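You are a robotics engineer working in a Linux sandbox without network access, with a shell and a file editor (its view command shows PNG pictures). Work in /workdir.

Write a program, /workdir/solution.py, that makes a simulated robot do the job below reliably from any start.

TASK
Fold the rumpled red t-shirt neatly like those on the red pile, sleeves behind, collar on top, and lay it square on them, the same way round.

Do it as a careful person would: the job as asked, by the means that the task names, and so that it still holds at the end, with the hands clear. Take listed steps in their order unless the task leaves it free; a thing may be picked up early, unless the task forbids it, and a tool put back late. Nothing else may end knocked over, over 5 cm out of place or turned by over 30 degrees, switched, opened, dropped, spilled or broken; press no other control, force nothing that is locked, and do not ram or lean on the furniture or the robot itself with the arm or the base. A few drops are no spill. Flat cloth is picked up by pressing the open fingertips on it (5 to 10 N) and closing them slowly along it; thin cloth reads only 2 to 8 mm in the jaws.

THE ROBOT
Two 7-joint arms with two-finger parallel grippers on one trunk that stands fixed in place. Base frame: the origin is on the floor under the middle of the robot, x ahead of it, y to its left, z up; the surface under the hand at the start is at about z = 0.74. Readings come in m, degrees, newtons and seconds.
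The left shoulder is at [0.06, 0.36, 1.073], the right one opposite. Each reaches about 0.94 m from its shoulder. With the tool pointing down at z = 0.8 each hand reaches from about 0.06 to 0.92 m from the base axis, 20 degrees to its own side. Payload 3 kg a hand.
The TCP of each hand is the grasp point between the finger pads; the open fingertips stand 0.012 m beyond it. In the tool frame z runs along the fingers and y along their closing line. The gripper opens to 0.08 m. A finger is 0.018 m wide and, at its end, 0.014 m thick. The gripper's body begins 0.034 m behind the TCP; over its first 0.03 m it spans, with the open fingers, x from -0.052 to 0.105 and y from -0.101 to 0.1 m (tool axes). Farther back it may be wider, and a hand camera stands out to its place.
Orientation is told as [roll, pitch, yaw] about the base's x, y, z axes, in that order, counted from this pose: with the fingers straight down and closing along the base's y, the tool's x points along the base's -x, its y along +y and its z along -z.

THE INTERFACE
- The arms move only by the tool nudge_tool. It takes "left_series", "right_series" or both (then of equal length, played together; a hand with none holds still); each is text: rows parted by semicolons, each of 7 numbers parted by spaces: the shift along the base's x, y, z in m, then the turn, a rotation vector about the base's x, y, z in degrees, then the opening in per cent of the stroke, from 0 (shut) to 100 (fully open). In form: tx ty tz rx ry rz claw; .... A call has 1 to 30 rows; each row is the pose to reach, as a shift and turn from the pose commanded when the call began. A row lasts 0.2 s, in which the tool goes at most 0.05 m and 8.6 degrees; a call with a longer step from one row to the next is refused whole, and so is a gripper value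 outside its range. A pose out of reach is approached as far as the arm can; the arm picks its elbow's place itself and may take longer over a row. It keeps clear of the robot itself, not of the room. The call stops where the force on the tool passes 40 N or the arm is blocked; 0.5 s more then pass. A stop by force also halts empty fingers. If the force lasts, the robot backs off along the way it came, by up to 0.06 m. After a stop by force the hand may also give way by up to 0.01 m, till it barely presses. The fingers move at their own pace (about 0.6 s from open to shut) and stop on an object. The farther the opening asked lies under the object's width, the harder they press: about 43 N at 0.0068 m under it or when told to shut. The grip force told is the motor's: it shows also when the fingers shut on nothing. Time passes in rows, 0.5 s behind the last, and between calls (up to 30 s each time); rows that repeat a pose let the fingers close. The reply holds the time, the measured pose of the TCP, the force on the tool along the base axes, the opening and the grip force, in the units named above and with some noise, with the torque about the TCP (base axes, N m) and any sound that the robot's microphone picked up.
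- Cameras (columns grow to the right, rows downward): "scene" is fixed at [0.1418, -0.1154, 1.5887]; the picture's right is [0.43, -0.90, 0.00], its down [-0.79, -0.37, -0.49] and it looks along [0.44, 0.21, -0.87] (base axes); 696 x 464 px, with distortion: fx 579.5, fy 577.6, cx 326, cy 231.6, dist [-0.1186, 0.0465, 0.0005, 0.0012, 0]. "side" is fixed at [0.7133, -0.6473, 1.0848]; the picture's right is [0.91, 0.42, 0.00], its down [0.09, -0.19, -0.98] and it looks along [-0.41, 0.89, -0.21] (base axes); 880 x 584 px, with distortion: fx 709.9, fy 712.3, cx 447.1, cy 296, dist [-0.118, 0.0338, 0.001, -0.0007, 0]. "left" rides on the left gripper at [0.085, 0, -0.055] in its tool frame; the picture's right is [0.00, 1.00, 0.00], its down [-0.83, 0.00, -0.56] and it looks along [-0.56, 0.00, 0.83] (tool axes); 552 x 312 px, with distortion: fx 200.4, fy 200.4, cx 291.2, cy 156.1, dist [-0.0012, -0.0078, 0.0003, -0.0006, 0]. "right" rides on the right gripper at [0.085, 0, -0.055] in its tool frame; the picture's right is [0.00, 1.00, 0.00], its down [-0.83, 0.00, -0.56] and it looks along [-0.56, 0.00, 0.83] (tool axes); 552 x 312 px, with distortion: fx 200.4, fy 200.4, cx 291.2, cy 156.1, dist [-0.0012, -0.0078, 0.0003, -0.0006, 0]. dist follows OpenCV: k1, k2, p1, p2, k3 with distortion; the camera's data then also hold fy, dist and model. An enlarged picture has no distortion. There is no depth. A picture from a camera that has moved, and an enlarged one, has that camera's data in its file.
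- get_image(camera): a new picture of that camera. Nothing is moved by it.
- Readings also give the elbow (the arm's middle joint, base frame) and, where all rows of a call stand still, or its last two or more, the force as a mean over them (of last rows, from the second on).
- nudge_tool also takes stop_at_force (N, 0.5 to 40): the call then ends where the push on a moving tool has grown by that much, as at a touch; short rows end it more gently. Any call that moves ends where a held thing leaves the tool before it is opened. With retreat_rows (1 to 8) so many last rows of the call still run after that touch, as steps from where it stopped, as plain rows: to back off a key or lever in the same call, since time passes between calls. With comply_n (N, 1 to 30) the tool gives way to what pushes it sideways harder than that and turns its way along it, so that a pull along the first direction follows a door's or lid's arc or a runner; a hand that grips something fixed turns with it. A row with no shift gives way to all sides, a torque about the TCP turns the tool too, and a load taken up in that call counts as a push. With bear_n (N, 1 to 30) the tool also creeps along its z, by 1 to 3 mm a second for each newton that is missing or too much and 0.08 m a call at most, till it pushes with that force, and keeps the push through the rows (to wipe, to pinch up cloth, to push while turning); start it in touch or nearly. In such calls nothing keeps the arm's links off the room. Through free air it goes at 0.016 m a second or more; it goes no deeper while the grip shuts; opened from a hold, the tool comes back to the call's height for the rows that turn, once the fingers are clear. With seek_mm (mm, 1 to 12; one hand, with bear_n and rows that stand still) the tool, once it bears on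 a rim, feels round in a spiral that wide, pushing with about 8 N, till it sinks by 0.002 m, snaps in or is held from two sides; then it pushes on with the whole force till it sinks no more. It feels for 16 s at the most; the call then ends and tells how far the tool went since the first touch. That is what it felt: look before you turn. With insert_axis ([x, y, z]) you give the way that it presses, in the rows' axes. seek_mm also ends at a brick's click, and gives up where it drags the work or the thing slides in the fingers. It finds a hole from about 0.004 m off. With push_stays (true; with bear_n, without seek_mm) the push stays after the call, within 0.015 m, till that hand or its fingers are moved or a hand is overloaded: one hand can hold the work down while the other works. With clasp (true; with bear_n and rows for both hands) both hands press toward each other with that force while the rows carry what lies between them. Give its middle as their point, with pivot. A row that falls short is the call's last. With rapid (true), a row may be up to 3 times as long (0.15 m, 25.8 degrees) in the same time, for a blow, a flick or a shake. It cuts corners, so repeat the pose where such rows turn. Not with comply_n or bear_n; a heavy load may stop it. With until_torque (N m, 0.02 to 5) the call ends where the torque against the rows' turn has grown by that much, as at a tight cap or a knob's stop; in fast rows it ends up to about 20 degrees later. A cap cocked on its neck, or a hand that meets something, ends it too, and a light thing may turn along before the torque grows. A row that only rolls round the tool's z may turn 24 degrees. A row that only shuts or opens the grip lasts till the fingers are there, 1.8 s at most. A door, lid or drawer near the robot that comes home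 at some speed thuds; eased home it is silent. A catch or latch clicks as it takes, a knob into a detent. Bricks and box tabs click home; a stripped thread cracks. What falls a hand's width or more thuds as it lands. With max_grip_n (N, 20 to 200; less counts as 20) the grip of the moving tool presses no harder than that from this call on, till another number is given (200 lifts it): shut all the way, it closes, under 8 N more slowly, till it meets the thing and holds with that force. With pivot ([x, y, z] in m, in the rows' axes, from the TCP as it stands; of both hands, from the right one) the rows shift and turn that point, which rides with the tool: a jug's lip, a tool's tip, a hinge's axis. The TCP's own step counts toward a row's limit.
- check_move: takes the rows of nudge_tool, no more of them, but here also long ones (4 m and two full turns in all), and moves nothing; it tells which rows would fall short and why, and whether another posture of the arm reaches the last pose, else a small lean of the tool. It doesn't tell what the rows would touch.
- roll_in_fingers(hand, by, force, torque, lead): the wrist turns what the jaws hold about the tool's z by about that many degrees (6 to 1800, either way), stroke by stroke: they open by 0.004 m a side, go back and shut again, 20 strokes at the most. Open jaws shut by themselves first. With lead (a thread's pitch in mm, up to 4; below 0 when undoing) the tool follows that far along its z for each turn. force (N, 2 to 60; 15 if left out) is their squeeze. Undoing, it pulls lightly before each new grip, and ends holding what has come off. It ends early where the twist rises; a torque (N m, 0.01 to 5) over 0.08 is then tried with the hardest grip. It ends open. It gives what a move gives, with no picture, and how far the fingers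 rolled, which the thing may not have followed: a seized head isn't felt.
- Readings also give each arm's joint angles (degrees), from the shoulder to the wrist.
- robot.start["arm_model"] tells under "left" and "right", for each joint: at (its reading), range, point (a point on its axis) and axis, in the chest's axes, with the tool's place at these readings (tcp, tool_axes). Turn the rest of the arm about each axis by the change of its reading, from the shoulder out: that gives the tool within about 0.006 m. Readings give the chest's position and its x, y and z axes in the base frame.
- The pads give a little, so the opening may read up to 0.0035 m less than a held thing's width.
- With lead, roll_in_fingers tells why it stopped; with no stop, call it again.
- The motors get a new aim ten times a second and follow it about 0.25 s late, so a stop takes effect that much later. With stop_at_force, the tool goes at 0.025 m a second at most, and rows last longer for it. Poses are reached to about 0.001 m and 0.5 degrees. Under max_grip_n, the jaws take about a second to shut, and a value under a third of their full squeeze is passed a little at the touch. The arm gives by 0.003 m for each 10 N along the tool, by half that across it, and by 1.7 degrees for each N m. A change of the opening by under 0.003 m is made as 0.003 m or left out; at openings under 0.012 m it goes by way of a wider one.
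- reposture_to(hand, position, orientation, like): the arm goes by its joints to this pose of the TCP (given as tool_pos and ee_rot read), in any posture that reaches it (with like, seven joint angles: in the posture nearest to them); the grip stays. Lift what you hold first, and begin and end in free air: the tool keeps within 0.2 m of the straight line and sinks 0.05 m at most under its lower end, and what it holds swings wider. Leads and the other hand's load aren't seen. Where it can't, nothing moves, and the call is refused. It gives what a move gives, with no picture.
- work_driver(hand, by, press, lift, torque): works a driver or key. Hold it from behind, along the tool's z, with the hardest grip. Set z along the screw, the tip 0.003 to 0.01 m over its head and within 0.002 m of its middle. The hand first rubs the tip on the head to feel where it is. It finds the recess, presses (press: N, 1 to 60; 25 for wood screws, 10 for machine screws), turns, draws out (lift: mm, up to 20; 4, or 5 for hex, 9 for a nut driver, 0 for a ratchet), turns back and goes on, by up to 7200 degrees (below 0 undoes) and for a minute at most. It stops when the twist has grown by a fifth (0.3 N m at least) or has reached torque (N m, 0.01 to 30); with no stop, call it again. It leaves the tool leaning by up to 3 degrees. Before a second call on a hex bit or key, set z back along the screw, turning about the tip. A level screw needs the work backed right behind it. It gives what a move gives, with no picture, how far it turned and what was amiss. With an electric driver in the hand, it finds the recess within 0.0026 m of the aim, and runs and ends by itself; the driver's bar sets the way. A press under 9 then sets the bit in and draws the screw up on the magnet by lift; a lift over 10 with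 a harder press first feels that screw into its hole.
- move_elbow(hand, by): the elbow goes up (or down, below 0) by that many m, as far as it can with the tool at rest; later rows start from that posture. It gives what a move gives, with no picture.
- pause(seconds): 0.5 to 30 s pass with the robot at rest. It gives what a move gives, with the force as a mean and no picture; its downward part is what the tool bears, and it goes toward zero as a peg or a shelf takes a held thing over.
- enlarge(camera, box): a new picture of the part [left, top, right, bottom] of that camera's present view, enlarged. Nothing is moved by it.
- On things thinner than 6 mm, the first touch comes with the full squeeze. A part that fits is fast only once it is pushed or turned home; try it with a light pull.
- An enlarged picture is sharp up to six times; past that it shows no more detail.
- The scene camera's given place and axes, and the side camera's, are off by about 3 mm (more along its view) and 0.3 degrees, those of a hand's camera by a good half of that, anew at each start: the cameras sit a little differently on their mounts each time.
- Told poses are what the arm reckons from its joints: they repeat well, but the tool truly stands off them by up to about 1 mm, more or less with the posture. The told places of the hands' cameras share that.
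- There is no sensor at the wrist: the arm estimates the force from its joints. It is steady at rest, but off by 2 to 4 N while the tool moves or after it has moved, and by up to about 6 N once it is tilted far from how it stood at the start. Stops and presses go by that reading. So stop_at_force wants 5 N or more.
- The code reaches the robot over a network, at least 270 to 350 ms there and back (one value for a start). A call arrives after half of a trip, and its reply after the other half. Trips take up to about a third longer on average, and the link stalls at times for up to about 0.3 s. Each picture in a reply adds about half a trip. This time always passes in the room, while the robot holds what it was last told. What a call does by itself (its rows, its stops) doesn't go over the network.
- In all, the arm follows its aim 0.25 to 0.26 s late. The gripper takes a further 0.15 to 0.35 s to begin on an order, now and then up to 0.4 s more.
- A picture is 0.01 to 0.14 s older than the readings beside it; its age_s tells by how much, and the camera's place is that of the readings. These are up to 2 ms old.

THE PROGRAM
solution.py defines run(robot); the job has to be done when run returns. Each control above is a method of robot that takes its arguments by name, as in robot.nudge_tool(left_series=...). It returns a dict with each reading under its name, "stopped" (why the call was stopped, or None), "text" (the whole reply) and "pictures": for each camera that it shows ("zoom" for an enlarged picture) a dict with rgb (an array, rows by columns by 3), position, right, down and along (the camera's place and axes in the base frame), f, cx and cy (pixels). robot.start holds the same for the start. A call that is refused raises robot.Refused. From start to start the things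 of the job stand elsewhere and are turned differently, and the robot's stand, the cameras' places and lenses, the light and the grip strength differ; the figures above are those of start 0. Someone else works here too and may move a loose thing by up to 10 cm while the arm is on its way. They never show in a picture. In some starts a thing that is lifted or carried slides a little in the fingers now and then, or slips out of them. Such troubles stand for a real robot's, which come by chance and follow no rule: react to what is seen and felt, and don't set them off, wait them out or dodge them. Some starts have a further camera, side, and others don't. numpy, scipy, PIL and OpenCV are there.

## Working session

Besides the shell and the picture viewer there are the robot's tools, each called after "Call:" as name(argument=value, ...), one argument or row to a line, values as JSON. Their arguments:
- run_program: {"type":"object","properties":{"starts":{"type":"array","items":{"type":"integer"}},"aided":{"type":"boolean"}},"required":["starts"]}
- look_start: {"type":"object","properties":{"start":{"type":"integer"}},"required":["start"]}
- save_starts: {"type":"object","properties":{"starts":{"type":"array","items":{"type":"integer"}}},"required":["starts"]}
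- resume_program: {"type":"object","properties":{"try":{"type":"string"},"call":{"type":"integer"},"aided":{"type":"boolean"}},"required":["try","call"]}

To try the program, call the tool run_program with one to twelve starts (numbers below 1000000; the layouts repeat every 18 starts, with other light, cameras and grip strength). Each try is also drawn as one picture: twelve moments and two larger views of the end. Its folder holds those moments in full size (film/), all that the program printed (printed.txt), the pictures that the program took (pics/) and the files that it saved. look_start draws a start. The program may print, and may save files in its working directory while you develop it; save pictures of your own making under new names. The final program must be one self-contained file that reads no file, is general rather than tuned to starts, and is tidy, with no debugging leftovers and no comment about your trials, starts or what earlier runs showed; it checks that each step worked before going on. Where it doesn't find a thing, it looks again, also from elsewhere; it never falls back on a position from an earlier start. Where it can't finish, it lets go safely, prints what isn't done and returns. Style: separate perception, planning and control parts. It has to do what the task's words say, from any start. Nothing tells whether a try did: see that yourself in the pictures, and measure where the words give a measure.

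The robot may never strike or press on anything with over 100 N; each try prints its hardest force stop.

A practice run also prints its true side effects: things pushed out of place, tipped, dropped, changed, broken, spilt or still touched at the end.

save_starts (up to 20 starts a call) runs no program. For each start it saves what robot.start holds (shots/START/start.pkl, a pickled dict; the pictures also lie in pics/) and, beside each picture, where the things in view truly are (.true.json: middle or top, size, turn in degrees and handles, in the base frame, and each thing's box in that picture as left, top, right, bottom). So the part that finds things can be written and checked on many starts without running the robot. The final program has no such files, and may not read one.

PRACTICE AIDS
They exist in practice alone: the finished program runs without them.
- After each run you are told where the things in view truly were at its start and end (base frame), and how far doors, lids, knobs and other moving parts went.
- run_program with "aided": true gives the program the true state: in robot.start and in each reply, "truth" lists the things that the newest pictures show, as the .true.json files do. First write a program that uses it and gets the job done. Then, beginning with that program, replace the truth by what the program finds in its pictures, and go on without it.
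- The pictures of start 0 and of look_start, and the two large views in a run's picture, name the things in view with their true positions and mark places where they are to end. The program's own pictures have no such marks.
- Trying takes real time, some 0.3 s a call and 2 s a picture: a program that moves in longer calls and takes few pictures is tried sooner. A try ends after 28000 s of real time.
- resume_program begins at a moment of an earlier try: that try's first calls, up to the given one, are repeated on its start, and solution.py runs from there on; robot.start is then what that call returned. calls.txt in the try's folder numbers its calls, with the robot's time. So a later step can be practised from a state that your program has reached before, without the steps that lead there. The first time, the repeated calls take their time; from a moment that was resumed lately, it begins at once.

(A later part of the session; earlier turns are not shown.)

```bash
cd /workdir && cat src/a_head.py src/b_see.py
```

```text
"""Fold a rumpled t-shirt and lay it on the pile of folded ones.

The shirt is hung up and laid out until it lies flat and face down. Its sides are then folded over its back, its
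collar end over its hem, and the left hand carries the packet to the pile. A hand camera checks every step.

Lengths are in metres, angles in degrees, and places in the robot's base frame unless said otherwise.
"""
from collections import namedtuple
from contextlib import suppress
from itertools import chain, permutations

import cv2
import numpy as np
from scipy import ndimage
from scipy.spatial import cKDTree
from scipy.spatial.transform import Rotation

TABLE_Z = 0.74
CLOTH_Z, PILE_Z = TABLE_Z + 0.005, TABLE_Z + 0.04
HANDS = ("left", "right")
SIDE = {"left": 1, "right": -1}
OTHER = {"left": "right", "right": "left"}


# ---------------------------------------------------------------------------------------------------------------------
# Geometry
# ---------------------------------------------------------------------------------------------------------------------

def unit(angle):
    return np.array([np.cos(np.radians(angle)), np.sin(np.radians(angle))])


def heading(vector):
    return np.degrees(np.arctan2(vector[1], vector[0]))


def wrap(angle):
    return (angle + 180) % 360 - 180


def distance(a, b):
    return float(np.linalg.norm(np.subtract(a, b)))


def at(point, z):
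    return np.array([point[0], point[1], z])


def sample(corners, step=0.004):
    """Evenly spaced points along a polyline."""
    corners = np.asarray(corners, float)
    along = np.r_[0, np.cumsum(np.linalg.norm(np.diff(corners, axis=0), axis=1))]
    marks = np.linspace(0, along[-1], max(2, round(along[-1] / step) + 1))
    return np.column_stack([np.interp(marks, along, column) for column in corners.T])


class Frame(namedtuple("Frame", "origin angle")):
    """A frame on the table: its first axis points along the angle, its second to the left of that."""

    @property
    def axes(self):
        return np.array([unit(self.angle), unit(self.angle + 90)])

    def world(self, local):
        return self.origin + np.asarray(local, float) @ self.axes

    def local(self, world):
        return (np.asarray(world, float) - self.origin) @ self.axes.T


# ---------------------------------------------------------------------------------------------------------------------
# Perception
# ---------------------------------------------------------------------------------------------------------------------

# The flat shirt in its own frame: the origin lies between the two ends of the neck, the first axis points from the hem
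# to the collar. Edges run anticlockwise.
LENGTH = 0.383
HALF_WIDTH = 0.143
HANGER = np.array([-0.058, 0.151])      # where a shoulder is held so that its sleeve stays spread
NECK_EDGE = [(-0.038, -0.124), (-0.013, -0.060), (0, -0.049), (-0.008, -0.028), (-0.011, 0),
             (-0.008, 0.028), (0, 0.049), (-0.013, 0.060), (-0.038, 0.124)]
TOP_EDGE = [(-0.112, -0.222), *NECK_EDGE, (-0.112, 0.222)]

# The logarithms of red, green and blue over green, in white light.
CLOTH_HUE, TABLE_HUE = np.array([0.78, 0, -0.17]), np.array([-0.09, 0, -0.24])

Edge = namedtuple("Edge", "point outward")
Corner = namedtuple("Corner", "point along inward")
Top = namedtuple("Top", "frame edges")
Body = namedtuple("Body", "frame folded straight smooth")
Site = namedtuple("Site", "near far right left")


class Packet(namedtuple("Packet", "frame length width outline ink")):
    """A folded shirt. Its frame points from the middle of the fold to the collar. Its outline and the points of its
    print are given in that frame."""

    def resembles(self, pile):
        """Whether it is square and of a pile's size, with its print in the middle and as far from the collar end."""
        (low, high), pile_high = np.percentile(self.ink, (2, 98), axis=0), np.percentile(pile.ink[:, 0], 98)
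        filled = cv2.contourArea(self.outline.astype(np.float32)) / (self.length * self.width)
        longer = self.length - pile.length
        errors = longer, longer - high[0] + pile_high, np.ptp(self.outline[:, 1]) - pile.width
        return filled > 0.85 and np.abs(errors).max() < 0.028 and abs(low[1] + high[1]) / 2 < 0.018

    def corners(self, margin=0):
        """The left and right corners of the fold, then the right and left ones of the collar end."""
        low, high, out = -margin, self.length + margin, self.width / 2 + margin
        return self.frame.world([(low, out), (low, -out), (high, -out), (high, out)])

    def laid_on(self, pile):
        """The packet in its place on a pile. A short one lies flush at the fold, as its collar may still unroll."""
        spare = min(pile.length - self.length, 0)
        return self._replace(frame=Frame(pile.frame.world((spare / 2, 0)), pile.frame.angle))

    def misfit(self, pile):
        """How far its edges lie from where they belong on a pile, at worst."""
        return np.abs((self.corners() - self.laid_on(pile).corners()) @ pile.frame.axes.T).max()


def project(picture, points):
    """Pixels at which a picture shows the given points."""
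    offset = points - np.asarray(picture["position"])
    depth = np.maximum(offset @ np.asarray(picture["along"]), 1e-3)
    x, y = offset @ np.asarray(picture["right"]) / depth, offset @ np.asarray(picture["down"]) / depth
    if picture.get("dist") is not None:
        k1, k2, p1, p2, k3 = picture["dist"]
        r2 = np.minimum(x * x + y * y, 3.0)
        gain = 1 + r2 * (k1 + r2 * (k2 + r2 * k3))
        x, y = x * gain + 2 * p1 * x * y + p2 * (r2 + 2 * x * x), y * gain + p1 * (r2 + 2 * y * y) + 2 * p2 * x * y
    return np.stack([picture["cx"] + picture["f"] * x, picture["cy"] + picture.get("fy", picture["f"]) * y], axis=-1)


class TopView:
    """A level plane seen from straight above, with masks of red cloth and bare table. Rows run along x, columns
    along y. Where a picture shows neither cloth nor table, the next one fills in."""

    def __init__(self, pictures, z, low, high, cell=0.001):
        self.low, self.cell = np.asarray(low, float), cell
        x, y = np.meshgrid(*(np.arange(a, b, cell) for a, b in zip(low, high)), indexing="ij")
        plane = np.stack([x, y, np.full_like(x, z)], axis=-1)
        self.rgb = np.zeros(x.shape + (3,), np.float32)
        self.red, self.table = np.zeros(x.shape, bool), np.zeros(x.shape, bool)
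        for picture in pictures:
            pixels = project(picture, plane).astype(np.float32)
            rgb = cv2.remap(np.asarray(picture["rgb"], np.float32), pixels, None, cv2.INTER_LINEAR)
            fresh = ~self.red & ~self.table & (rgb.sum(axis=2) > 0)
            rgb = self.balanced(rgb)
            red, table = self.classify(rgb)
            self.rgb[fresh] = rgb[fresh]
            self.red |= red & fresh
            self.table |= table & fresh

    @staticmethod
    def classify(rgb):
        r, g, b = np.moveaxis(cv2.GaussianBlur(rgb, (0, 0), 1.0), -1, 0)
        red = (r > 1.45 * g) & (g - b < 0.36 * (r - b)) & (r > 20)
        table = (g > r) & (g > 1.12 * b) & (g > 20)
        return red, table

    def balanced(self, rgb):
        """Colours without the camera's cast. It is judged by the table, for which the cloth gives a first guess."""
        hue = np.log(cv2.GaussianBlur(rgb, (0, 0), 1.0) + 1)
        hue -= hue[..., 1:2].copy()
        cloth = ndimage.binary_opening(self.classify(rgb)[0], iterations=2)
        guesses = [np.zeros(3)] + ([np.median(hue[cloth], axis=0) - CLOTH_HUE] if cloth.sum() > 100 else [])
        table = max((np.all(np.abs(hue - np.clip(guess, -0.12, 0.12) - TABLE_HUE) < (0.15, 1, 0.06), axis=-1)
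                     for guess in guesses), key=np.sum)
        cast = np.median(hue[table], axis=0) - TABLE_HUE if table.sum() > 100 else guesses[-1]
        return rgb * np.exp(-cast).astype(np.float32)

    def world(self, cells):
        return self.low + np.asarray(cells, float) * self.cell

    def read(self, layer, points):
        cells = np.moveaxis((np.asarray(points) - self.low) / self.cell, -1, 0)
        return ndimage.map_coordinates(np.asarray(layer, np.float32), cells, order=1)

    def differs(self, other):
        """Whether cloth lies where another view of the same plane shows table, or the other way round."""
        swapped = ndimage.binary_opening(self.red & other.table | self.table & other.red, iterations=2)
        return swapped.sum() * self.cell ** 2 > 0.001

    def covered(self, polygon):
        cells = np.round((polygon - self.low) / self.cell).astype(np.int32)
        return cv2.fillPoly(np.zeros(self.red.shape, np.uint8), [cells[:, ::-1].copy()], 1) > 0

    def garments(self, without=None):
        """The large patches of red cloth, largest first, leaving out a packet if one is given."""
        pale = ~self.table & (self.rgb[..., 1] > 1.3 * np.median(self.rgb[self.red, 1] if self.red.any() else 0))
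        cloth = self.red | pale & ndimage.binary_closing(self.red, iterations=round(0.006 / self.cell))
        if without:
            cloth &= ~self.covered(without.corners(0.01))
        labels, _ = ndimage.label(ndimage.binary_fill_holes(ndimage.binary_opening(cloth, iterations=2)))
        areas = np.bincount(labels.ravel()) * self.cell ** 2
        return [Garment(self, labels == k) for k in np.argsort(-areas) if k > 0 and areas[k] > 0.012]


def table_view(pictures):
    return TopView(pictures, CLOTH_Z, (0.15, -0.7), (1.1, 0.7), 0.0025)


class Garment:
    """One patch of red cloth in a top view. Its outline runs anticlockwise."""
    STEP = 0.002

    def __init__(self, view, mask):
        self.view, self.mask = view, mask
        self.area = mask.sum() * view.cell ** 2
        self.centre = view.world(np.argwhere(mask).mean(axis=0))
        contours, _ = cv2.findContours(mask.astype(np.uint8), cv2.RETR_EXTERNAL, cv2.CHAIN_APPROX_NONE)
        ring = view.world(max(contours, key=len)[:, 0, ::-1])
        if cv2.contourArea(ring.astype(np.float32), oriented=True) < 0:
            ring = ring[::-1]
        ring = ndimage.gaussian_filter1d(ring, 1.5, axis=0, mode="wrap")
        self.outline = sample(np.vstack([ring, ring[:1]]), self.STEP)[:-1]
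        tangents = self.shifted(0.006) - self.shifted(-0.006)
        self.normals = tangents[:, ::-1] * (1, -1) / np.maximum(np.linalg.norm(tangents, axis=1), 1e-6)[:, None]
        ahead, behind = self.shifted(0.016) - self.outline, self.outline - self.shifted(-0.016)
        self.turn = wrap(heading(ahead.T) - heading(behind.T))
        self.tree = cKDTree(self.outline)

    def shifted(self, way):
        return np.roll(self.outline, -round(way / self.STEP), axis=0)

    def stretch(self, index, start, end):
        """Indices of the outline from one way to another, counted from an index."""
        first, last = sorted((round(start / self.STEP), round(end / self.STEP)))
        return (index + np.arange(first, last + 1)) % len(self.outline)

    def edge_near(self, point):
        index = self.tree.query(point)[1]
        return Edge(self.outline[index], heading(self.normals[self.stretch(index, -0.008, 0.008)].mean(axis=0)))

    def print_mask(self):
        """Where the pale print shows."""
        r, g, _ = np.moveaxis(cv2.GaussianBlur(self.view.rgb, (0, 0), 1.0), -1, 0)
        inner = ndimage.binary_erosion(self.mask, iterations=round(0.006 / self.view.cell))
        return inner & (g > 0.62 * r) & (g > 1.45 * np.median(g[inner])) & ~self.view.table

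    def print_points(self):
        return self.view.world(np.argwhere(self.print_mask()))

    def print_area(self):
        return self.print_mask().sum() * self.view.cell ** 2

    def corners(self, least_turn=45):
        """Indices of the outline's sharp, convex corners."""
        peaks = self.turn == ndimage.maximum_filter1d(self.turn, 15, mode="wrap")
        return np.flatnonzero(peaks & (self.turn > least_turn))

    def corner(self, index, sense):
        """A corner with the edge that leaves it anticlockwise (sense 1) or clockwise (sense -1)."""
        along = heading(self.shifted(0.035 * sense)[index] - self.shifted(0.006 * sense)[index])
        return Corner(self.outline[index], along, along + 90 * sense)

    def stitching(self):
        """For each point of the outline, how clearly a dark line of stitches runs beside it."""
        depths = np.arange(0.004, 0.0225, 0.001)
        shade = self.view.read(self.view.rgb[..., 0], self.outline[:, None] - self.normals[:, None] * depths[:, None])
        shade = ndimage.gaussian_filter(np.log(shade + 5), (2.0, 0.7), mode=("wrap", "nearest"))
        return (np.minimum(shade[:, :-8], shade[:, 8:]) - shade[:, 4:-4]).max(axis=1)

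    def fit(self, edges, frames, keep=6):
        """Lay model edges on the outline, from several first guesses. Gives the best frame and its mean error."""
        parts = [sample(edge) for edge in edges]
        points = np.vstack(parts)
        normals = np.vstack([np.gradient(part, axis=0)[:, ::-1] * (1, -1) for part in parts])
        normals /= np.linalg.norm(normals, axis=1)[:, None]

        def match(frame):
            placed = frame.world(points)
            gaps, index = self.tree.query(placed)
            facing = np.sum(self.normals[index] * (normals @ frame.axes), axis=1) > 0.4
            return placed, index, np.where(facing, gaps, np.maximum(gaps, 0.012))

        def error(frame):
            return float(np.minimum(match(frame)[2], 0.015).mean())

        def refine(frame):
            for scale in np.repeat([0.02, 0.01, 0.005], 4):
                placed, index, gaps = match(frame)
                normal, arm = self.normals[index], placed - frame.origin
                slopes = np.column_stack([normal, arm[:, 0] * normal[:, 1] - arm[:, 1] * normal[:, 0]])
                weighted = slopes.T / (1 + (gaps / scale) ** 2) ** 2
                offsets = np.sum((self.outline[index] - placed) * normal, axis=1)
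                step = np.linalg.solve(weighted @ slopes + np.diag([0.1, 0.1, 0.001]), weighted @ offsets)
                frame = Frame(frame.origin + step[:2], wrap(frame.angle + np.degrees(step[2])))
            return frame

        best = min((refine(frame) for frame in sorted(frames, key=error)[:keep]), key=error)
        return best, error(best)

    def gaps(self, frame, edge):
        """How far the points of a model edge lie from the outline."""
        return self.tree.query(frame.world(sample(edge)))[0]

    def chords(self, way):
        """Frames on chords of the outline that span twice a way along it, pointing outward."""
        ends = zip(self.shifted(way)[::3], self.shifted(-way)[::3])
        return [Frame((a + b) / 2, heading(a - b) - 90) for a, b in ends]


def body_edges(out):
    """The model's edges for a shirt whose sides lie so far out from its middle."""
    edges = {side: [(-0.19, side * out[side]), (-0.37, side * out[side])][::side] for side in (1, -1)}
    edges["neck"] = [point for point in NECK_EDGE if -out[-1] < point[1] < out[1]]
    edges["hem"] = [(-LENGTH, out[1] - 0.015), (-LENGTH, 0.015 - out[-1])]
    return edges


def sleeve_reach(shirt, frame, side):
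    along, across = frame.local(shirt.outline).T
    return (side * across[along > -0.2]).max(initial=0)


def find_open_body(shirt):
    """A shirt that lies spread out, or None. It is straight where its edges are all in their places, and smooth where
    its sleeves and hem corners are out as well."""
    if shirt.area < 0.095:
        return None
    edges = body_edges({1: HALF_WIDTH, -1: HALF_WIDTH})
    from_hem = [Frame(hem.world((-LENGTH, 0)), hem.angle + 180) for hem in shirt.chords(HALF_WIDTH - 0.015)]
    frame, error = shirt.fit(edges.values(), shirt.chords(0.052) + from_hem)
    sleeve = min(sleeve_reach(shirt, frame, side) for side in (1, -1))
    if error > 0.007 or sleeve < 0.165:
        return None
    straight = sleeve > 0.18 and max(shirt.gaps(frame, edge).mean() for edge in edges.values()) < 0.009
    corner = max(shirt.gaps(frame, [(-LENGTH + 0.07, side * HALF_WIDTH), (-LENGTH, side * HALF_WIDTH)]).max()
                 for side in (1, -1))
    return Body(frame, (), straight, straight and sleeve > 0.205 and corner < 0.015)


def find_folded_body(shirt, half_width, angle):
    """A shirt that lies at its full length along about an angle, with one or both sides folded in, or None."""
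    guesses = [frame for frame in shirt.chords(0.052) if abs(wrap(frame.angle - angle)) < 45]
    options = []
    for folded in [(1,), (-1,)] if shirt.area > 0.079 else [(1, -1)]:
        edges = body_edges({side: half_width if side in folded else HALF_WIDTH for side in (1, -1)})
        options.append((*shirt.fit(edges.values(), guesses), folded, edges))
    frame, error, folded, edges = min(options, key=lambda option: option[1])
    if len(folded) == 1:
        frame, _ = shirt.fit([edge for name, edge in edges.items() if name not in folded], [frame])
    strays = max((side * frame.local(shirt.outline)[:, 1]).max() for side in folded) - half_width
    neck = shirt.gaps(frame, edges["neck"]).mean()
    return Body(frame, folded, True, True) if error < 0.0065 and strays < 0.03 and neck < 0.011 else None


def find_top(shirt):
    """The edge from one sleeve's tip over the collar to the other's, where it lies open, or None."""
    model = sample(TOP_EDGE) @ (1, 1j)
    options = []
    for first, last in permutations(shirt.corners(35), 2):
        way = (last - first) % len(shirt.outline) * shirt.STEP
        if 0.42 < way < 0.58:
            edge = shirt.outline[shirt.stretch(first, 0, way)]
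            top = edge[np.linspace(0, len(edge) - 1, len(model)).astype(int)] @ (1, 1j)
            turn = np.exp(1j * np.angle(np.vdot(model - model.mean(), top - top.mean())))
            origin = top.mean() - model.mean() * turn
            frame = Frame(np.array([origin.real, origin.imag]), np.angle(turn, deg=True))
            options.append((np.abs(top - origin - model * turn).mean(), frame, edge))
    error, frame, edge = min(options, key=lambda option: option[0], default=(1, None, None))
    if error > 0.0165 or shirt.area < 0.079:
        return None
    inset = round(distance(HANGER, TOP_EDGE[-1]) / shirt.STEP)
    return Top(frame, {-1: shirt.edge_near(edge[inset]), 1: shirt.edge_near(edge[-1 - inset])})


def top_of(shirt, frame):
    """The top edge of a shirt whose frame is known."""
    return Top(frame, {side: shirt.edge_near(frame.world(HANGER * (1, side))) for side in (1, -1)})


def side_corners(shirt, frame, face_down):
    """The sleeve's tip and the hem corner on each side of a shirt whose frame is known. A side whose sleeve is out
    comes first, then the side by which the shirt comes to lie face down."""
    corners, preferred = shirt.corners(35), -1 if (wrap(frame.angle) > 0) == face_down else 1
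    for side in sorted((preferred, -preferred), key=lambda side: sleeve_reach(shirt, frame, side) < 0.19):
        places = frame.world(np.array([TOP_EDGE[-1], (-LENGTH, HALF_WIDTH)]) * (1, side))
        yield [shirt.corner(min(corners, key=lambda k: distance(shirt.outline[k], place)), side) for place in places]


def cuff_and_hem_corners(shirt):
    """Pairs of a cuff's corner and the hem's, likeliest first, each with the way in which its stitched edge leaves it.

    Both are stitched stretches of the outline between two corners: a cuff is short and straight, the hem long. Where
    they are hidden, other corners stand in, so that hanging brings them out."""
    corners, stitched, count = shirt.corners(), np.clip(shirt.stitching() / 0.05, 0, 1), len(shirt.outline)
    if len(corners) < 3:
        corners = shirt.corners(15)
    cuffs, hems = [], []
    for first, last in zip(corners, np.roll(corners, -1)):
        way = (last - first) % count * shirt.STEP
        if way < 0.05:
            continue
        chord = distance(shirt.outline[first], shirt.outline[last])
        evidence = stitched[shirt.stretch(first, 0.01, way - 0.01)].mean()
        square = sum(min(shirt.turn[index], 80) for index in (first, last)) / 160
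        ends = [(first, 1), (last, -1)]
        hems.append((way > 0.12, evidence * min(way, 0.25), ends))
        cuffs.append((way <= 0.12, 0.3 * evidence + square + 4 * chord / way - 15 * abs(chord - 0.088), ends))
    for *_, cuff_ends in sorted(cuffs, reverse=True):
        middle = np.mean([shirt.outline[index] for index, _ in cuff_ends], axis=0)
        cuff = max(cuff_ends, key=lambda end: distance(shirt.outline[end[0]], shirt.shifted(-0.04 * end[1])[end[0]]))
        for *_, hem_ends in sorted(hems, reverse=True):
            hem = min(hem_ends, key=lambda end: distance(shirt.outline[end[0]], middle))
            if distance(shirt.outline[cuff[0]], shirt.outline[hem[0]]) > 0.15:
                yield shirt.corner(*cuff), shirt.corner(*hem)


def measure_packet(garment):
    """A folded shirt that lies print up, or None."""
    ink = garment.print_points()
    if len(ink) * garment.view.cell ** 2 < 0.0004:
        return None
    centre, _, angle = cv2.minAreaRect(garment.outline.astype(np.float32))
    angle = min(angle + np.arange(0, 360, 90), key=lambda a: unit(a) @ (ink.mean(axis=0) - centre))
    frame = Frame(np.array(centre), angle)
    for _ in range(3):
        local, facing = frame.local(garment.outline), wrap(heading(garment.normals.T) - frame.angle)
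        left, right, fold = (np.abs(wrap(facing - side)) < 25 for side in (90, -90, 180))
        if min(left.sum(), right.sum(), fold.sum()) < 10:
            return None
        twist = np.median(np.r_[facing[left] - 90, facing[right] + 90, wrap(facing[fold] - 180)])
        high, low, back = np.median(local[left, 1]), np.median(local[right, 1]), np.median(local[fold, 0])
        frame = Frame(frame.world((back, (high + low) / 2)), wrap(frame.angle + twist))
    outline = frame.local(garment.outline)
    return Packet(frame, outline[:, 0].max(), high - low, outline, frame.local(ink))


def find_on_pile(heap, pile, packet):
    """A packet, measured before on the table, where it now lies on the pile or across its edge. Its round print tells
    its place roughly. Its fold is the straight line near the print along which the cloth falls into shadow."""
    view, ink = heap.view, packet.ink
    hub = (ink.min(axis=0) + ink.max(axis=0)) / 2
    pale = ndimage.gaussian_filter(heap.print_mask().astype(np.float32), 1.5)
    stamp = np.zeros((401, 401), np.float32)
    stamp[tuple((np.round((ink - hub) @ pile.frame.axes / view.cell).astype(int) + 200).T)] = 1
    match = cv2.filter2D(pale, -1, stamp, borderType=cv2.BORDER_CONSTANT)
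    centre = view.world(np.unravel_index(match.argmax(), match.shape))
    shade = ndimage.gaussian_filter(np.log(view.rgb[..., 0] + 5), 0.8)
    shifts = np.arange(-0.012, 0.032, 0.001)
    lines = np.stack(np.meshgrid(shifts, np.linspace(-0.45, 0.45, 80) * packet.width, indexing="ij"), axis=-1)
    options = []
    for turn in range(-60, 61):
        angle = pile.frame.angle + turn
        frame = Frame(Frame(centre, angle).world(-hub), angle)
        inner, outer = (view.read(shade, frame.world(lines + (way, 0))) for way in (0.002, -0.002))
        clearness = np.minimum(inner - outer, 0.1).mean(axis=1) - 0.5 * np.abs(shifts - 0.005) - 0.0003 * abs(turn)
        options.append((clearness.max(), shifts[clearness.argmax()], frame))
    _, shift, frame = max(options, key=lambda option: option[0])
    return Packet(Frame(frame.world((shift, 0)), frame.angle), packet.length - shift, packet.width,
                  packet.outline - (shift, 0), ink - (shift, 0))


def pile_under(heap, pile, packet):
    """The pile as it lies under a packet. Where its fold shows, that tells how far the packet has dragged its top
    shirt along; the shirts below have followed less."""
    along, across = pile.frame.local(heap.outline).T
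    fold = (np.abs(across) < 0.055) & (along < 0.02) & (packet.frame.local(heap.outline)[:, 0] < -0.008)
    if fold.sum() * heap.STEP < 0.095:
        return pile
    slope, edge = np.polyfit(across[fold], along[fold], 1)
    if np.std(along[fold] - slope * across[fold]) > 0.003:
        return pile
    origin = pile.frame.world(0.7 * min(edge - 0.004, 0) * np.array([1, -0.4]))
    return pile._replace(frame=Frame(origin, pile.frame.angle - 0.7 * np.degrees(slope)))


def overhang(heap, pile):
    """How far cloth reaches beyond a pile's edges."""
    half = np.array([pile.length, pile.width]) / 2
    return (np.abs(pile.frame.local(heap.outline) - (half[0], 0)) - half).max()


def find_site(view, shirt, pile):
    """The clear part of the table round the shirt."""
    clear = view.table | ndimage.binary_dilation(shirt.mask, iterations=round(0.012 / view.cell))
    x, y = (view.low[k] + view.cell * np.arange(clear.shape[k]) for k in (0, 1))
    rows = clear[:, np.abs(y - shirt.centre[1]) < 0.25].mean(axis=1) > 0.6
    near, far = x[rows][[0, -1]]
    band = ndimage.binary_closing(clear, iterations=2)[(x > near + 0.03) & (x < near + 0.45)]
    blocked = y[band.mean(axis=0) < 0.9]
    right = max(blocked[blocked < min(shirt.centre[1], 0) - 0.1], default=-0.4)
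    return Site(near, far, right, pile.outline[:, 1].min())
```

```bash
cd /workdir && cat src/c_plan.py
```

```text
# ---------------------------------------------------------------------------------------------------------------------
# Planning
# ---------------------------------------------------------------------------------------------------------------------

# A pose is an array: the place of the TCP, the yaw, the fingers' lean as a level vector, and the opening in per cent.
PLACE, HEIGHT, YAW, LEAN, OPENING = slice(0, 3), 2, 3, slice(4, 6), 6

TOUCH = 0.018           # height of the TCP from which a pinch starts to press
BITE = 0.006            # a pinch closes this far inside the cloth's edge
DEEP_BITE = 0.011       # or this far, to get the layers that lie under it too
GATHERED = 0.018        # the cloth that a pinch draws into the jaws
PINCH_OPENING, RELEASE_OPENING = 42, 45
FINGER_SPAN = 0.048     # between the fingertips' middles at that opening
CAMERA = np.array([-0.085, 0, 0.055])       # from the TCP of an upright hand with no yaw
SIDE_BY_SIDE = {"left": -90, "right": 90}   # yaws at which the hands close along x, cameras apart
ROBOT_SHOULDER = {hand: np.array([0.06, 0.36 * SIDE[hand], 1.073]) for hand in HANDS}
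UPPER_ARM, FOREARM = 0.327, 0.393
LOW_REACH, HIGH_REACH, INNER_REACH = 0.85, 0.915, 0.36
ELBOW_ROOM = 0.39       # the left elbow stays within this y, clear of what stands beside the robot

# The shirt is folded with its collar near on the left, so that neither arm has to reach over the other hand.
FOLDING_ANGLES = 135, 142, 149

# A two-handed or one-handed move with cloth: where each hand pinches, its path, and the heading it leaves along.
Move = namedtuple("Move", "pinches paths onward")


def pose(point, z, yaw, opening=0, lean=(0, 0)):
    return np.array([point[0], point[1], z, yaw, lean[0], lean[1], opening], float)


def changed(start, shift=(0, 0), rise=0, opening=None):
    end = start + np.r_[shift, rise, 0, 0, 0, 0]
    if opening is not None:
        end[OPENING] = opening
    return end


def rotation(target):
    lean_x, lean_y = target[LEAN]
    tilt = Rotation.from_rotvec([lean_y, -lean_x, 0], degrees=True)
    return tilt * Rotation.from_euler("z", target[YAW], degrees=True)


def bearing(hand, point):
    return heading(point[:2] - ROBOT_SHOULDER[hand][:2])


def reach_margin(hand, target):
    """How far the arm stays from being stretched, from being folded up and from bending its wrist back; negative
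    beyond these limits."""
    back = rotation(target).apply([0, 0, 1])
    flange = target[PLACE] + 0.207 * back - ROBOT_SHOULDER[hand]
    towards = np.array([-flange @ back, np.linalg.norm(np.cross(flange, back)) - 0.088])
    wrist = np.linalg.norm(towards)
    forearm = np.degrees(np.arccos(min((FOREARM ** 2 + wrist ** 2 - UPPER_ARM ** 2) / (2 * FOREARM * wrist), 1)))
    return min(0.702 - wrist, wrist - 0.245, (heading(towards) - forearm - 3) / 500)


def clears_table(target):
    """Whether the gripper's body and camera stay above the table."""
    body = rotation(target).apply([(x, y, 0.034) for x in (-0.105, 0.052) for y in (-0.1, 0.1)])
    return target[HEIGHT] + body[:, 2].min() > TABLE_Z + 0.01


def posture(hand, target):
    """Joint angles with the elbow straight above the arm, where it keeps clear of the room."""
    direction = bearing(hand, target)
    return [-SIDE[hand] * direction, 15, 0, 120, 0, 45, SIDE[hand] * (target[YAW] - direction)]


def leaned(hand, target, toward, wish=0, least=-15, most=25):
    """The pose with its fingers leaning along a heading, as near to the wished angle as reach allows."""
    options = [pose(target, target[HEIGHT], target[YAW], target[OPENING], angle * unit(toward))
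               for angle in sorted(np.arange(least, most + 1, 2.5), key=lambda a: abs(a - wish))]
    return max(options, key=lambda option: (clears_table(option), min(reach_margin(hand, option), 0)))


def reachable(hand, target, most=30):
    return leaned(hand, target, bearing(hand, target), most=most)


def in_reach(hand, target):
    return target if reach_margin(hand, target) >= 0 else reachable(hand, target)


def within_reach(poses):
    return all(reach_margin(hand, target) >= 0 for hand, target in poses.items())


def alike(poses, others):
    return all(distance(poses[hand][:2], others[hand][:2]) < 0.05 for hand in poses)


def lifted(hand, start, rise):
    """A pose above another. Close to the shoulder it lies further ahead, or the elbow would swing into the room."""
    out = max(0.42 - distance(start[:2], ROBOT_SHOULDER[hand][:2]), 0)
    ahead = SIDE[hand] * min(SIDE[hand] * bearing(hand, start), 0)
    return in_reach(hand, changed(start, out * unit(ahead), rise))


def closing_yaw(hand, point, line, near):
    """The yaw within the wrist's range at which the fingers close along a line, nearest to a given yaw."""
    yaws = wrap(line - 90) + np.arange(-360, 361, 180)
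    wrist = SIDE[hand] * (yaws - bearing(hand, point))
    return min(yaws[(wrist > -198) & (wrist < 105)], key=lambda yaw: abs(yaw - near))


def on_table(point, site):
    """The nearest point at which the fingers have the table under them."""
    return np.array([max(point[0], site.near + 0.01), point[1]])


def over_edge(top, site):
    """Whether a shoulder lies too close to the table's edge to be pinched."""
    return min(edge.point[0] for edge in top.edges.values()) < site.near + 0.005


def up_from_hem(hand, corner, least):
    """How far up its side a hem corner is pinched: further where the corner itself is out of reach."""
    return np.clip(least + 1.5 * (distance(corner, ROBOT_SHOULDER[hand][:2]) - LOW_REACH), least, 0.07)


def pinch_pose(hand, point, inward, near_yaw, wish=0, thickness=0, floor=TABLE_Z):
    """A pinch that closes along a heading, with the inner fingertip on cloth of some thickness and the outer one on
    the floor. Beyond that the hand leans only about the closing line: a positive lean lowers its camera. At the end
    of its reach it also turns the line."""
    options = []
    for turn in (0, 15, -15, 30, -30, 45, -45):
        yaw = closing_yaw(hand, point, inward + turn, near_yaw)
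        upright = pose(point, floor + TOUCH + thickness, yaw, PINCH_OPENING)
        options.append(leaned(hand, upright, yaw, wish, least=-25, most=15))
        options[-1][LEAN] += np.degrees(thickness / FINGER_SPAN) * unit(inward + turn)
    return max(options, key=lambda option: min(reach_margin(hand, option), 0))


def pair_pinches(points, lines):
    """Pinches for both hands that will be side by side once their line is turned along y. Hands that are close
    together lean apart, and one that has the other arm reaching past it leans back."""
    turn = wrap(90 - heading(points["left"] - points["right"]))
    span = distance(*points.values())
    apart, passing = 10 if span < 0.2 else 0, 40 if span < 0.27 else 52
    return {hand: pinch_pose(hand, points[hand], lines[hand], SIDE_BY_SIDE[hand] - turn,
                             15 if -SIDE[hand] * turn > passing else apart) for hand in HANDS}


def viewpoint(hand, point, height):
    """A pose from which the hand's camera looks down on a point, past the open fingers."""
    target = pose((0, 0), 0, SIDE_BY_SIDE[hand], 100, (0, 15 * SIDE[hand]))
    target[PLACE] = at(point + (0, 0.06 * SIDE[hand]), TABLE_Z + height) - rotation(target).apply(CAMERA)
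    target[:2] = max(target[0], 0.36), SIDE[hand] * max(SIDE[hand] * target[1], -0.15)
    while reach_margin(hand, target) < 0 and target[0] > 0.36:
        target[0] -= 0.01
    return target


def parking(hand):
    return pose((0.42, 0.32 * SIDE[hand]), 1.16, SIDE_BY_SIDE[hand], 100)


def best_frame(site, angles, footprint, reaches):
    """Where a footprint lies clear on the table with some of its points (hand, point, limit) in reach. The first of
    the angles is preferred."""
    origins = np.stack(np.meshgrid(np.arange(0.2, 0.9, 0.005), np.arange(-0.4, 0.4, 0.005)), axis=-1).reshape(-1, 2)
    options = []
    for angle in angles:
        turned = Frame(0, angle)
        low, high = origins + turned.world(footprint).min(axis=0), origins + turned.world(footprint).max(axis=0)
        clearance = np.minimum(low[:, 1] - site.right, site.left - high[:, 1])
        cost = (np.maximum(site.near + 0.015 - low[:, 0], 0) + 2 * np.maximum(0.03 - clearance, 0)
                + 0.1 * np.maximum(0.07 - clearance, 0) + 0.0003 * abs(angle - angles[0]))
        for hand, point, limit in reaches:
            way = np.linalg.norm(origins + turned.world(point) - ROBOT_SHOULDER[hand][:2], axis=1)
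            cost += 3 * np.maximum(way - limit, 0) + 3 * np.maximum(INNER_REACH - way, 0) + 0.02 * way ** 4
        cost += np.maximum(0.315 - low[:, 0], 0)
        options.append((cost.min(), Frame(origins[cost.argmin()], angle)))
    return min(options, key=lambda option: option[0])[1]


def lay_profile(drop):
    """Way gone and height over the surface for a hand that lays down what hangs from it."""
    return [(0, drop + 0.045), (0, drop + 0.005), (0.035, drop - 0.055), (drop - 0.068, 0.06), (drop + 0.01, 0.022)]


def lay_pose(hand, point, height, turn):
    return reachable(hand, pose(point, TABLE_Z + height, SIDE_BY_SIDE[hand] + turn), most=30 if height < 0.1 else 65)


def plan_side_hang(cuff, hem, site):
    """Hangs the shirt by a cuff and a hem corner and lays it out away from the robot."""
    cuff_hand = "left" if cuff.point[1] > hem.point[1] else "right"
    hem_hand, side = OTHER[cuff_hand], SIDE[cuff_hand]
    up = up_from_hem(hem_hand, hem.point, 0.009)
    points = {cuff_hand: on_table(cuff.point + 0.011 * unit(cuff.along) + BITE * unit(cuff.inward), site),
              hem_hand: on_table(hem.point + 0.008 * unit(hem.along) + up * unit(hem.inward), site)}
    pinches = pair_pinches(points, {cuff_hand: cuff.inward, hem_hand: hem.along})
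    profile = lay_profile(0.425)
    travel = profile[-1][0]
    footprint = np.array([(-0.035, 0), (0.11, 0), (0.28, 0.07), (0.47, 0.01), (0.38, -0.30), (0.11, -0.24)]) * (1, side)
    frame = best_frame(site, side * np.array([20, 10, 0]), footprint,
                       [(cuff_hand, (0, 0), HIGH_REACH), (cuff_hand, footprint[3], LOW_REACH - 0.02),
                        (hem_hand, footprint[4], LOW_REACH - 0.02), (hem_hand, footprint[1], LOW_REACH)])
    span = min(0.288, 1.3 * distance(*points.values()))
    paths = {cuff_hand: [lay_pose(cuff_hand, frame.world((way, 0)), height, frame.angle) for way, height in profile],
             hem_hand: [lay_pose(hem_hand, frame.world((way - 0.09 * way / travel, -span * side)),
                                 height - 0.05 * (1 - way / travel), frame.angle) for way, height in profile]}
    return Move(pinches, paths, frame.angle)


def plan_shoulder_hang(top, site):
    """Hangs the shirt by its shoulders and lays it out towards the robot, where it is to be folded."""
    angle = heading(top.edges[1].point - top.edges[-1].point) - 90
    left_side = 1 if abs(wrap(angle)) < 90 else -1
    edges = {hand: top.edges[left_side * SIDE[hand]] for hand in HANDS}
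    points = {hand: on_table(edge.point - BITE * unit(edge.outward), site) for hand, edge in edges.items()}
    pinches = pair_pinches(points, {hand: angle + 180 + np.clip(wrap(edge.outward - angle), -45, 45)
                                    for hand, edge in edges.items()})
    across = min(distance(*points.values()) / 2 + 0.008, HANGER[1])
    profile = [(way - LENGTH - 0.022, height) for way, height in lay_profile(LENGTH + HANGER[0])]
    footprint = [(along, side * out) for side in (1, -1) for along, out in [*TOP_EDGE[-4:], (-LENGTH, HALF_WIDTH)]]
    goal = best_frame(site, FOLDING_ANGLES, footprint,
                      [("left", (-LENGTH, -across), HIGH_REACH), ("right", (-LENGTH + 0.05, -HALF_WIDTH), LOW_REACH),
                       ("left", (-0.12, 0.2), LOW_REACH), ("right", (profile[-1][0], across), LOW_REACH)])
    paths = {hand: [lay_pose(hand, goal.world((along, -SIDE[hand] * across)), height, goal.angle - 180)
                    for along, height in profile] for hand in HANDS}
    return Move(pinches, paths, goal.angle)


def arc(hand, start, point, rise):
    """Poses that carry a pinched edge over a fold to a point."""
    poses = []
    for angle in np.linspace(0, np.pi, 9)[1:]:
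        step = (1 - np.cos(angle)) / 2 * (at(point, TABLE_Z + 0.026) - start[PLACE])
        poses.append(in_reach(hand, changed(start, step[:2], step[2] + rise * np.sin(angle), 0)))
    return poses


def room(point, right):
    """How far a point lies to the left of the right arm, and that direction."""
    aside = unit(bearing("right", right) + 90)
    return (point - ROBOT_SHOULDER["right"])[:2] @ aside, aside


def give_room(left, right):
    """The left hand's pose, leaned away from the right forearm where that reaches closely past it."""
    gap, aside = room(left[PLACE] + rotation(left).apply([0, 0, 0.25]), right)
    lean = np.clip(np.degrees((0.19 - gap) / 0.25), 0, 18)
    return pose(left, left[HEIGHT], left[YAW], left[OPENING], left[LEAN] - lean * aside)


def plan_side_fold(shirt, body, width, site):
    """Folds a side over the back by its sleeve and its hem corner, for a packet of some width. The second side makes
    up for what the first came out too wide or too narrow. Where the right arm is in its way, the left hand waits."""
    frame, side = body.frame, -1 if 1 in body.folded else 1
    local = frame.local(shirt.outline) * (1, side)
    sleeve = local[(local[:, 0] > -0.17) & (local[:, 0] < -0.105)]
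    up = up_from_hem("right", frame.world((-LENGTH, side * HALF_WIDTH)), 0.014)
    hem = frame.local(shirt.edge_near(frame.world((-LENGTH + up, side * (HALF_WIDTH + 0.01)))).point) * (1, side)
    inward, pinches, paths = frame.angle - 90 * side, {}, {}
    for hand, edge, yaw, wish, line in (
            ("left", sleeve[sleeve[:, 1].argmax()], frame.angle - 180, 15, width / 2 + 0.008),
            ("right", hem, frame.angle, 0, width / 2 + 0.001)):
        point = on_table(frame.world((edge - (0, BITE)) * (1, side)), site)
        along, across = frame.local(point) * (1, side) + (0, BITE)
        if body.folded:
            first_side = -local[np.abs(local[:, 0] - along) < 0.04, 1].min()
            line = np.clip(width + 0.003 - first_side, line - 0.012, line + 0.012)
        flap = max(across - line, 0.03)
        pinches[hand] = pinch_pose(hand, point, inward, yaw, wish)
        goal = frame.world((along, side * (across - 2 * flap + GATHERED)))
        paths[hand] = arc(hand, pinches[hand], goal, 0.72 * (flap - 0.012))
    left, right = paths["left"], paths["right"]
    if room(left[-1][PLACE], right[-1])[0] > 0.15:
        paths["left"] = [give_room(*poses) for poses in zip(left, right)]
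    else:
        paths["left"] = [*np.linspace(changed(pinches["left"], opening=0), left[1], len(right) + 1)[1:], *left[2:]]
    return Move(pinches, paths, inward)


def plan_half_fold(strip, frame, site):
    """Folds the collar end over the hem by the shoulders, middle on middle. A strip whose hem is out of reach is drawn
    nearer first. The hands lean apart, and the left one is turned in to keep its forearm from the right one."""
    local = frame.local(strip.outline)
    top, hem = (local[np.abs(local[:, 0] - along) < 0.02, 1] for along in (-0.06, 0.06 - LENGTH))
    offset = np.clip((hem.min() + hem.max() - top.min() - top.max()) / 2, -0.02, 0.02)
    draw = max(0, distance(frame.world((-0.34, -0.07)), ROBOT_SHOULDER["left"][:2]) - 0.795)
    onward, pinches, paths = frame.angle - 180, {}, {}
    for hand, turn, inset, wish in ("left", -20, 0.011, 15), ("right", 0, 0.016, 10):
        side = -SIDE[hand]
        across = side * max(np.max(side * top) - inset, 0.066)
        aside = np.abs(local[:, 1] - across)
        along = local[aside < max(aside.min(), 0.002) + 0.001, 0].max()
        point = on_table(frame.world((along - DEEP_BITE, across)), site)
        pinches[hand] = pinch_pose(hand, point, onward + turn, SIDE_BY_SIDE[hand] + onward, wish, 0.004)
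        drawn = changed(pinches[hand], draw * unit(frame.angle), 0.012, 0)
        goal = frame.world((draw - LENGTH - along + GATHERED, across + offset + CREEP))
        paths[hand] = [drawn, *arc(hand, drawn, goal, 0.116)]
    return Move(pinches, paths, onward)


# A packet drawn by a corner follows like a trailer, with its axle this far behind the hand and its collar this far
# round from the course. Its top half creeps a little towards the hand, and it follows a share of the hand's swing.
TRAILER, LEAD, CREEP, OVERSTEER = 0.15, 140, 0.007, 0.22
# The axle's way still to go, the hand's height over the table, and how much nearer that brings the hand to the axle.
# The hand is highest where the packet's far half climbs the pile, which it would otherwise push along.
CLIMB = np.array([(0, 0.15, 0.05), (0.04, 0.145, 0.047), (0.085, 0.12, 0.035), (0.14, 0.085, 0.018),
                  (0.225, 0.075, 0.015), (0.30, 0.035, 0)])


def fold_corner(packet, pile, side):
    """The left hand's pinch at a corner of a packet's fold. It starts high wherever a finger might meet the pile. The
    camera stands over the packet, unless that winds the wrist up close to the shoulder."""
    point = packet.frame.world((DEEP_BITE, side * (packet.width / 2 - 0.015)))
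    by_pile = cv2.pointPolygonTest(pile.corners(FINGER_SPAN).astype(np.float32), tuple(point), False) > 0
    roll = -45 if side < 0 else 0 if distance(point, ROBOT_SHOULDER["left"][:2]) < 0.42 else 45
    return pinch_pose("left", point, packet.frame.angle, bearing("left", point) + roll, thickness=0.009,
                      floor=PILE_Z if by_pile else TABLE_Z)


def towing_path(packet, pinch, end, course, site):
    """Poses that tow a packet to the pile, on a curve that ends along a course as straight as there is room for."""
    first, last = pinch[:2] - TRAILER * unit(packet.frame.angle + LEAD), end - TRAILER * unit(course)

    def holding(point, height, direction):
        yaw = min(pinch[YAW] + wrap(direction - LEAD - packet.frame.angle), bearing("left", point) + 105)
        return reachable("left", pose(point, TABLE_Z + height, yaw))

    share = np.linspace(0, 1, 31)[:, None]
    for run_up in np.linspace(min(0.3, 0.6 * distance(first, last)), 0.03, 12):
        bend = last - run_up * unit(course)
        track = (1 - share) ** 2 * first + 2 * share * (1 - share) * bend + share ** 2 * last
        directions = heading(((1 - share) * (bend - first) + share * (last - bend)).T)
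        to_go = np.r_[np.cumsum(np.linalg.norm(np.diff(track[::-1], axis=0), axis=1))[::-1], 0]
        heights, nearer = (np.interp(to_go, CLIMB[:, 0], CLIMB[:, k]) for k in (1, 2))
        path = [holding(axle + (TRAILER - near) * unit(direction), height, direction)
                for axle, near, height, direction in zip(track, nearer, heights, directions)][2:]
        if all(reach_margin("left", step) >= 0 and step[0] < site.far - 0.13 for step in path):
            break
    return path + [holding(end - back * unit(course), height, course) for back, height in ((0.02, 0.11), (0, 0.07))]


def plan_transfer(packet, pile, site):
    """Draws the packet onto the pile by the left corner of its fold. The hand's swing round the outside of the curve
    turns the packet further, and a wrist at its limit turns it less; the course allows for both."""
    pinch, course = fold_corner(packet, pile, 1), pile.frame.angle + LEAD
    end = packet.laid_on(pile).frame.world(packet.frame.local(pinch[:2]) + (GATHERED + 0.003, CREEP / 2))
    trial = towing_path(packet, pinch, end, course, site)
    before = min(trial, key=lambda step: abs(distance(step[:2], end) - 0.16))
    unturned = wrap(pile.frame.angle - packet.frame.angle) - (trial[-1][YAW] - pinch[YAW])
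    swing = np.clip(wrap(heading(end - before[:2]) - course) - unturned, -25, 25)
    path = towing_path(packet, pinch, end, course - OVERSTEER * swing, site)
    return Move({"left": pinch}, {"left": [changed(pinch, opening=0), *path]}, pile.frame.angle + 180)


def plan_take_off(packet, pile, site):
    """Draws the packet off the pile by the right corner of its fold, back to the middle of the table."""
    pinch = fold_corner(packet, pile, -1)
    start, end = pinch[:2], np.array([site.near + 0.2, site.left - 0.32])
    path = [reachable("left", pose(start + share * (end - start), TABLE_Z + height, pinch[YAW]))
            for share, height in ((0.05, 0.11), (0.2, 0.16), (0.6, 0.1), (1, 0.035))]
    return Move({"left": pinch}, {"left": path}, heading(end - start))


def plan_tug(packet, pile):
    """Draws the corner of the fold that lags most to its place on the pile, and a little further where the other
    corner is well beyond its own. Gives None where pulling doesn't help."""
    lags = (packet.laid_on(pile).corners() - packet.corners())[:2] @ pile.frame.axes.T
    pulls = {side: np.array([min(along - max(ahead - 0.008, 0) / 2, 0), side * max(side * across, 0)])
             for side, (along, across), ahead in zip((1, -1), lags, lags[::-1, 0])}
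    side = max(pulls, key=lambda key: np.linalg.norm(pulls[key]))
    if np.linalg.norm(pulls[side]) < 0.01:
        return None
    pinch = fold_corner(packet, pile, side)
    end = pinch[:2] + (pulls[side] + (GATHERED, 0)) @ pile.frame.axes
    yaw = min(pinch[YAW] + wrap(pile.frame.angle - packet.frame.angle), bearing("left", end) + 100)
    path = [changed(pinch, rise=0.015, opening=0), pose(end, PILE_Z + 0.045, yaw), pose(end, PILE_Z + 0.03, yaw)]
    return Move({"left": pinch}, {"left": [in_reach("left", step) for step in path]}, pile.frame.angle + 180)
```

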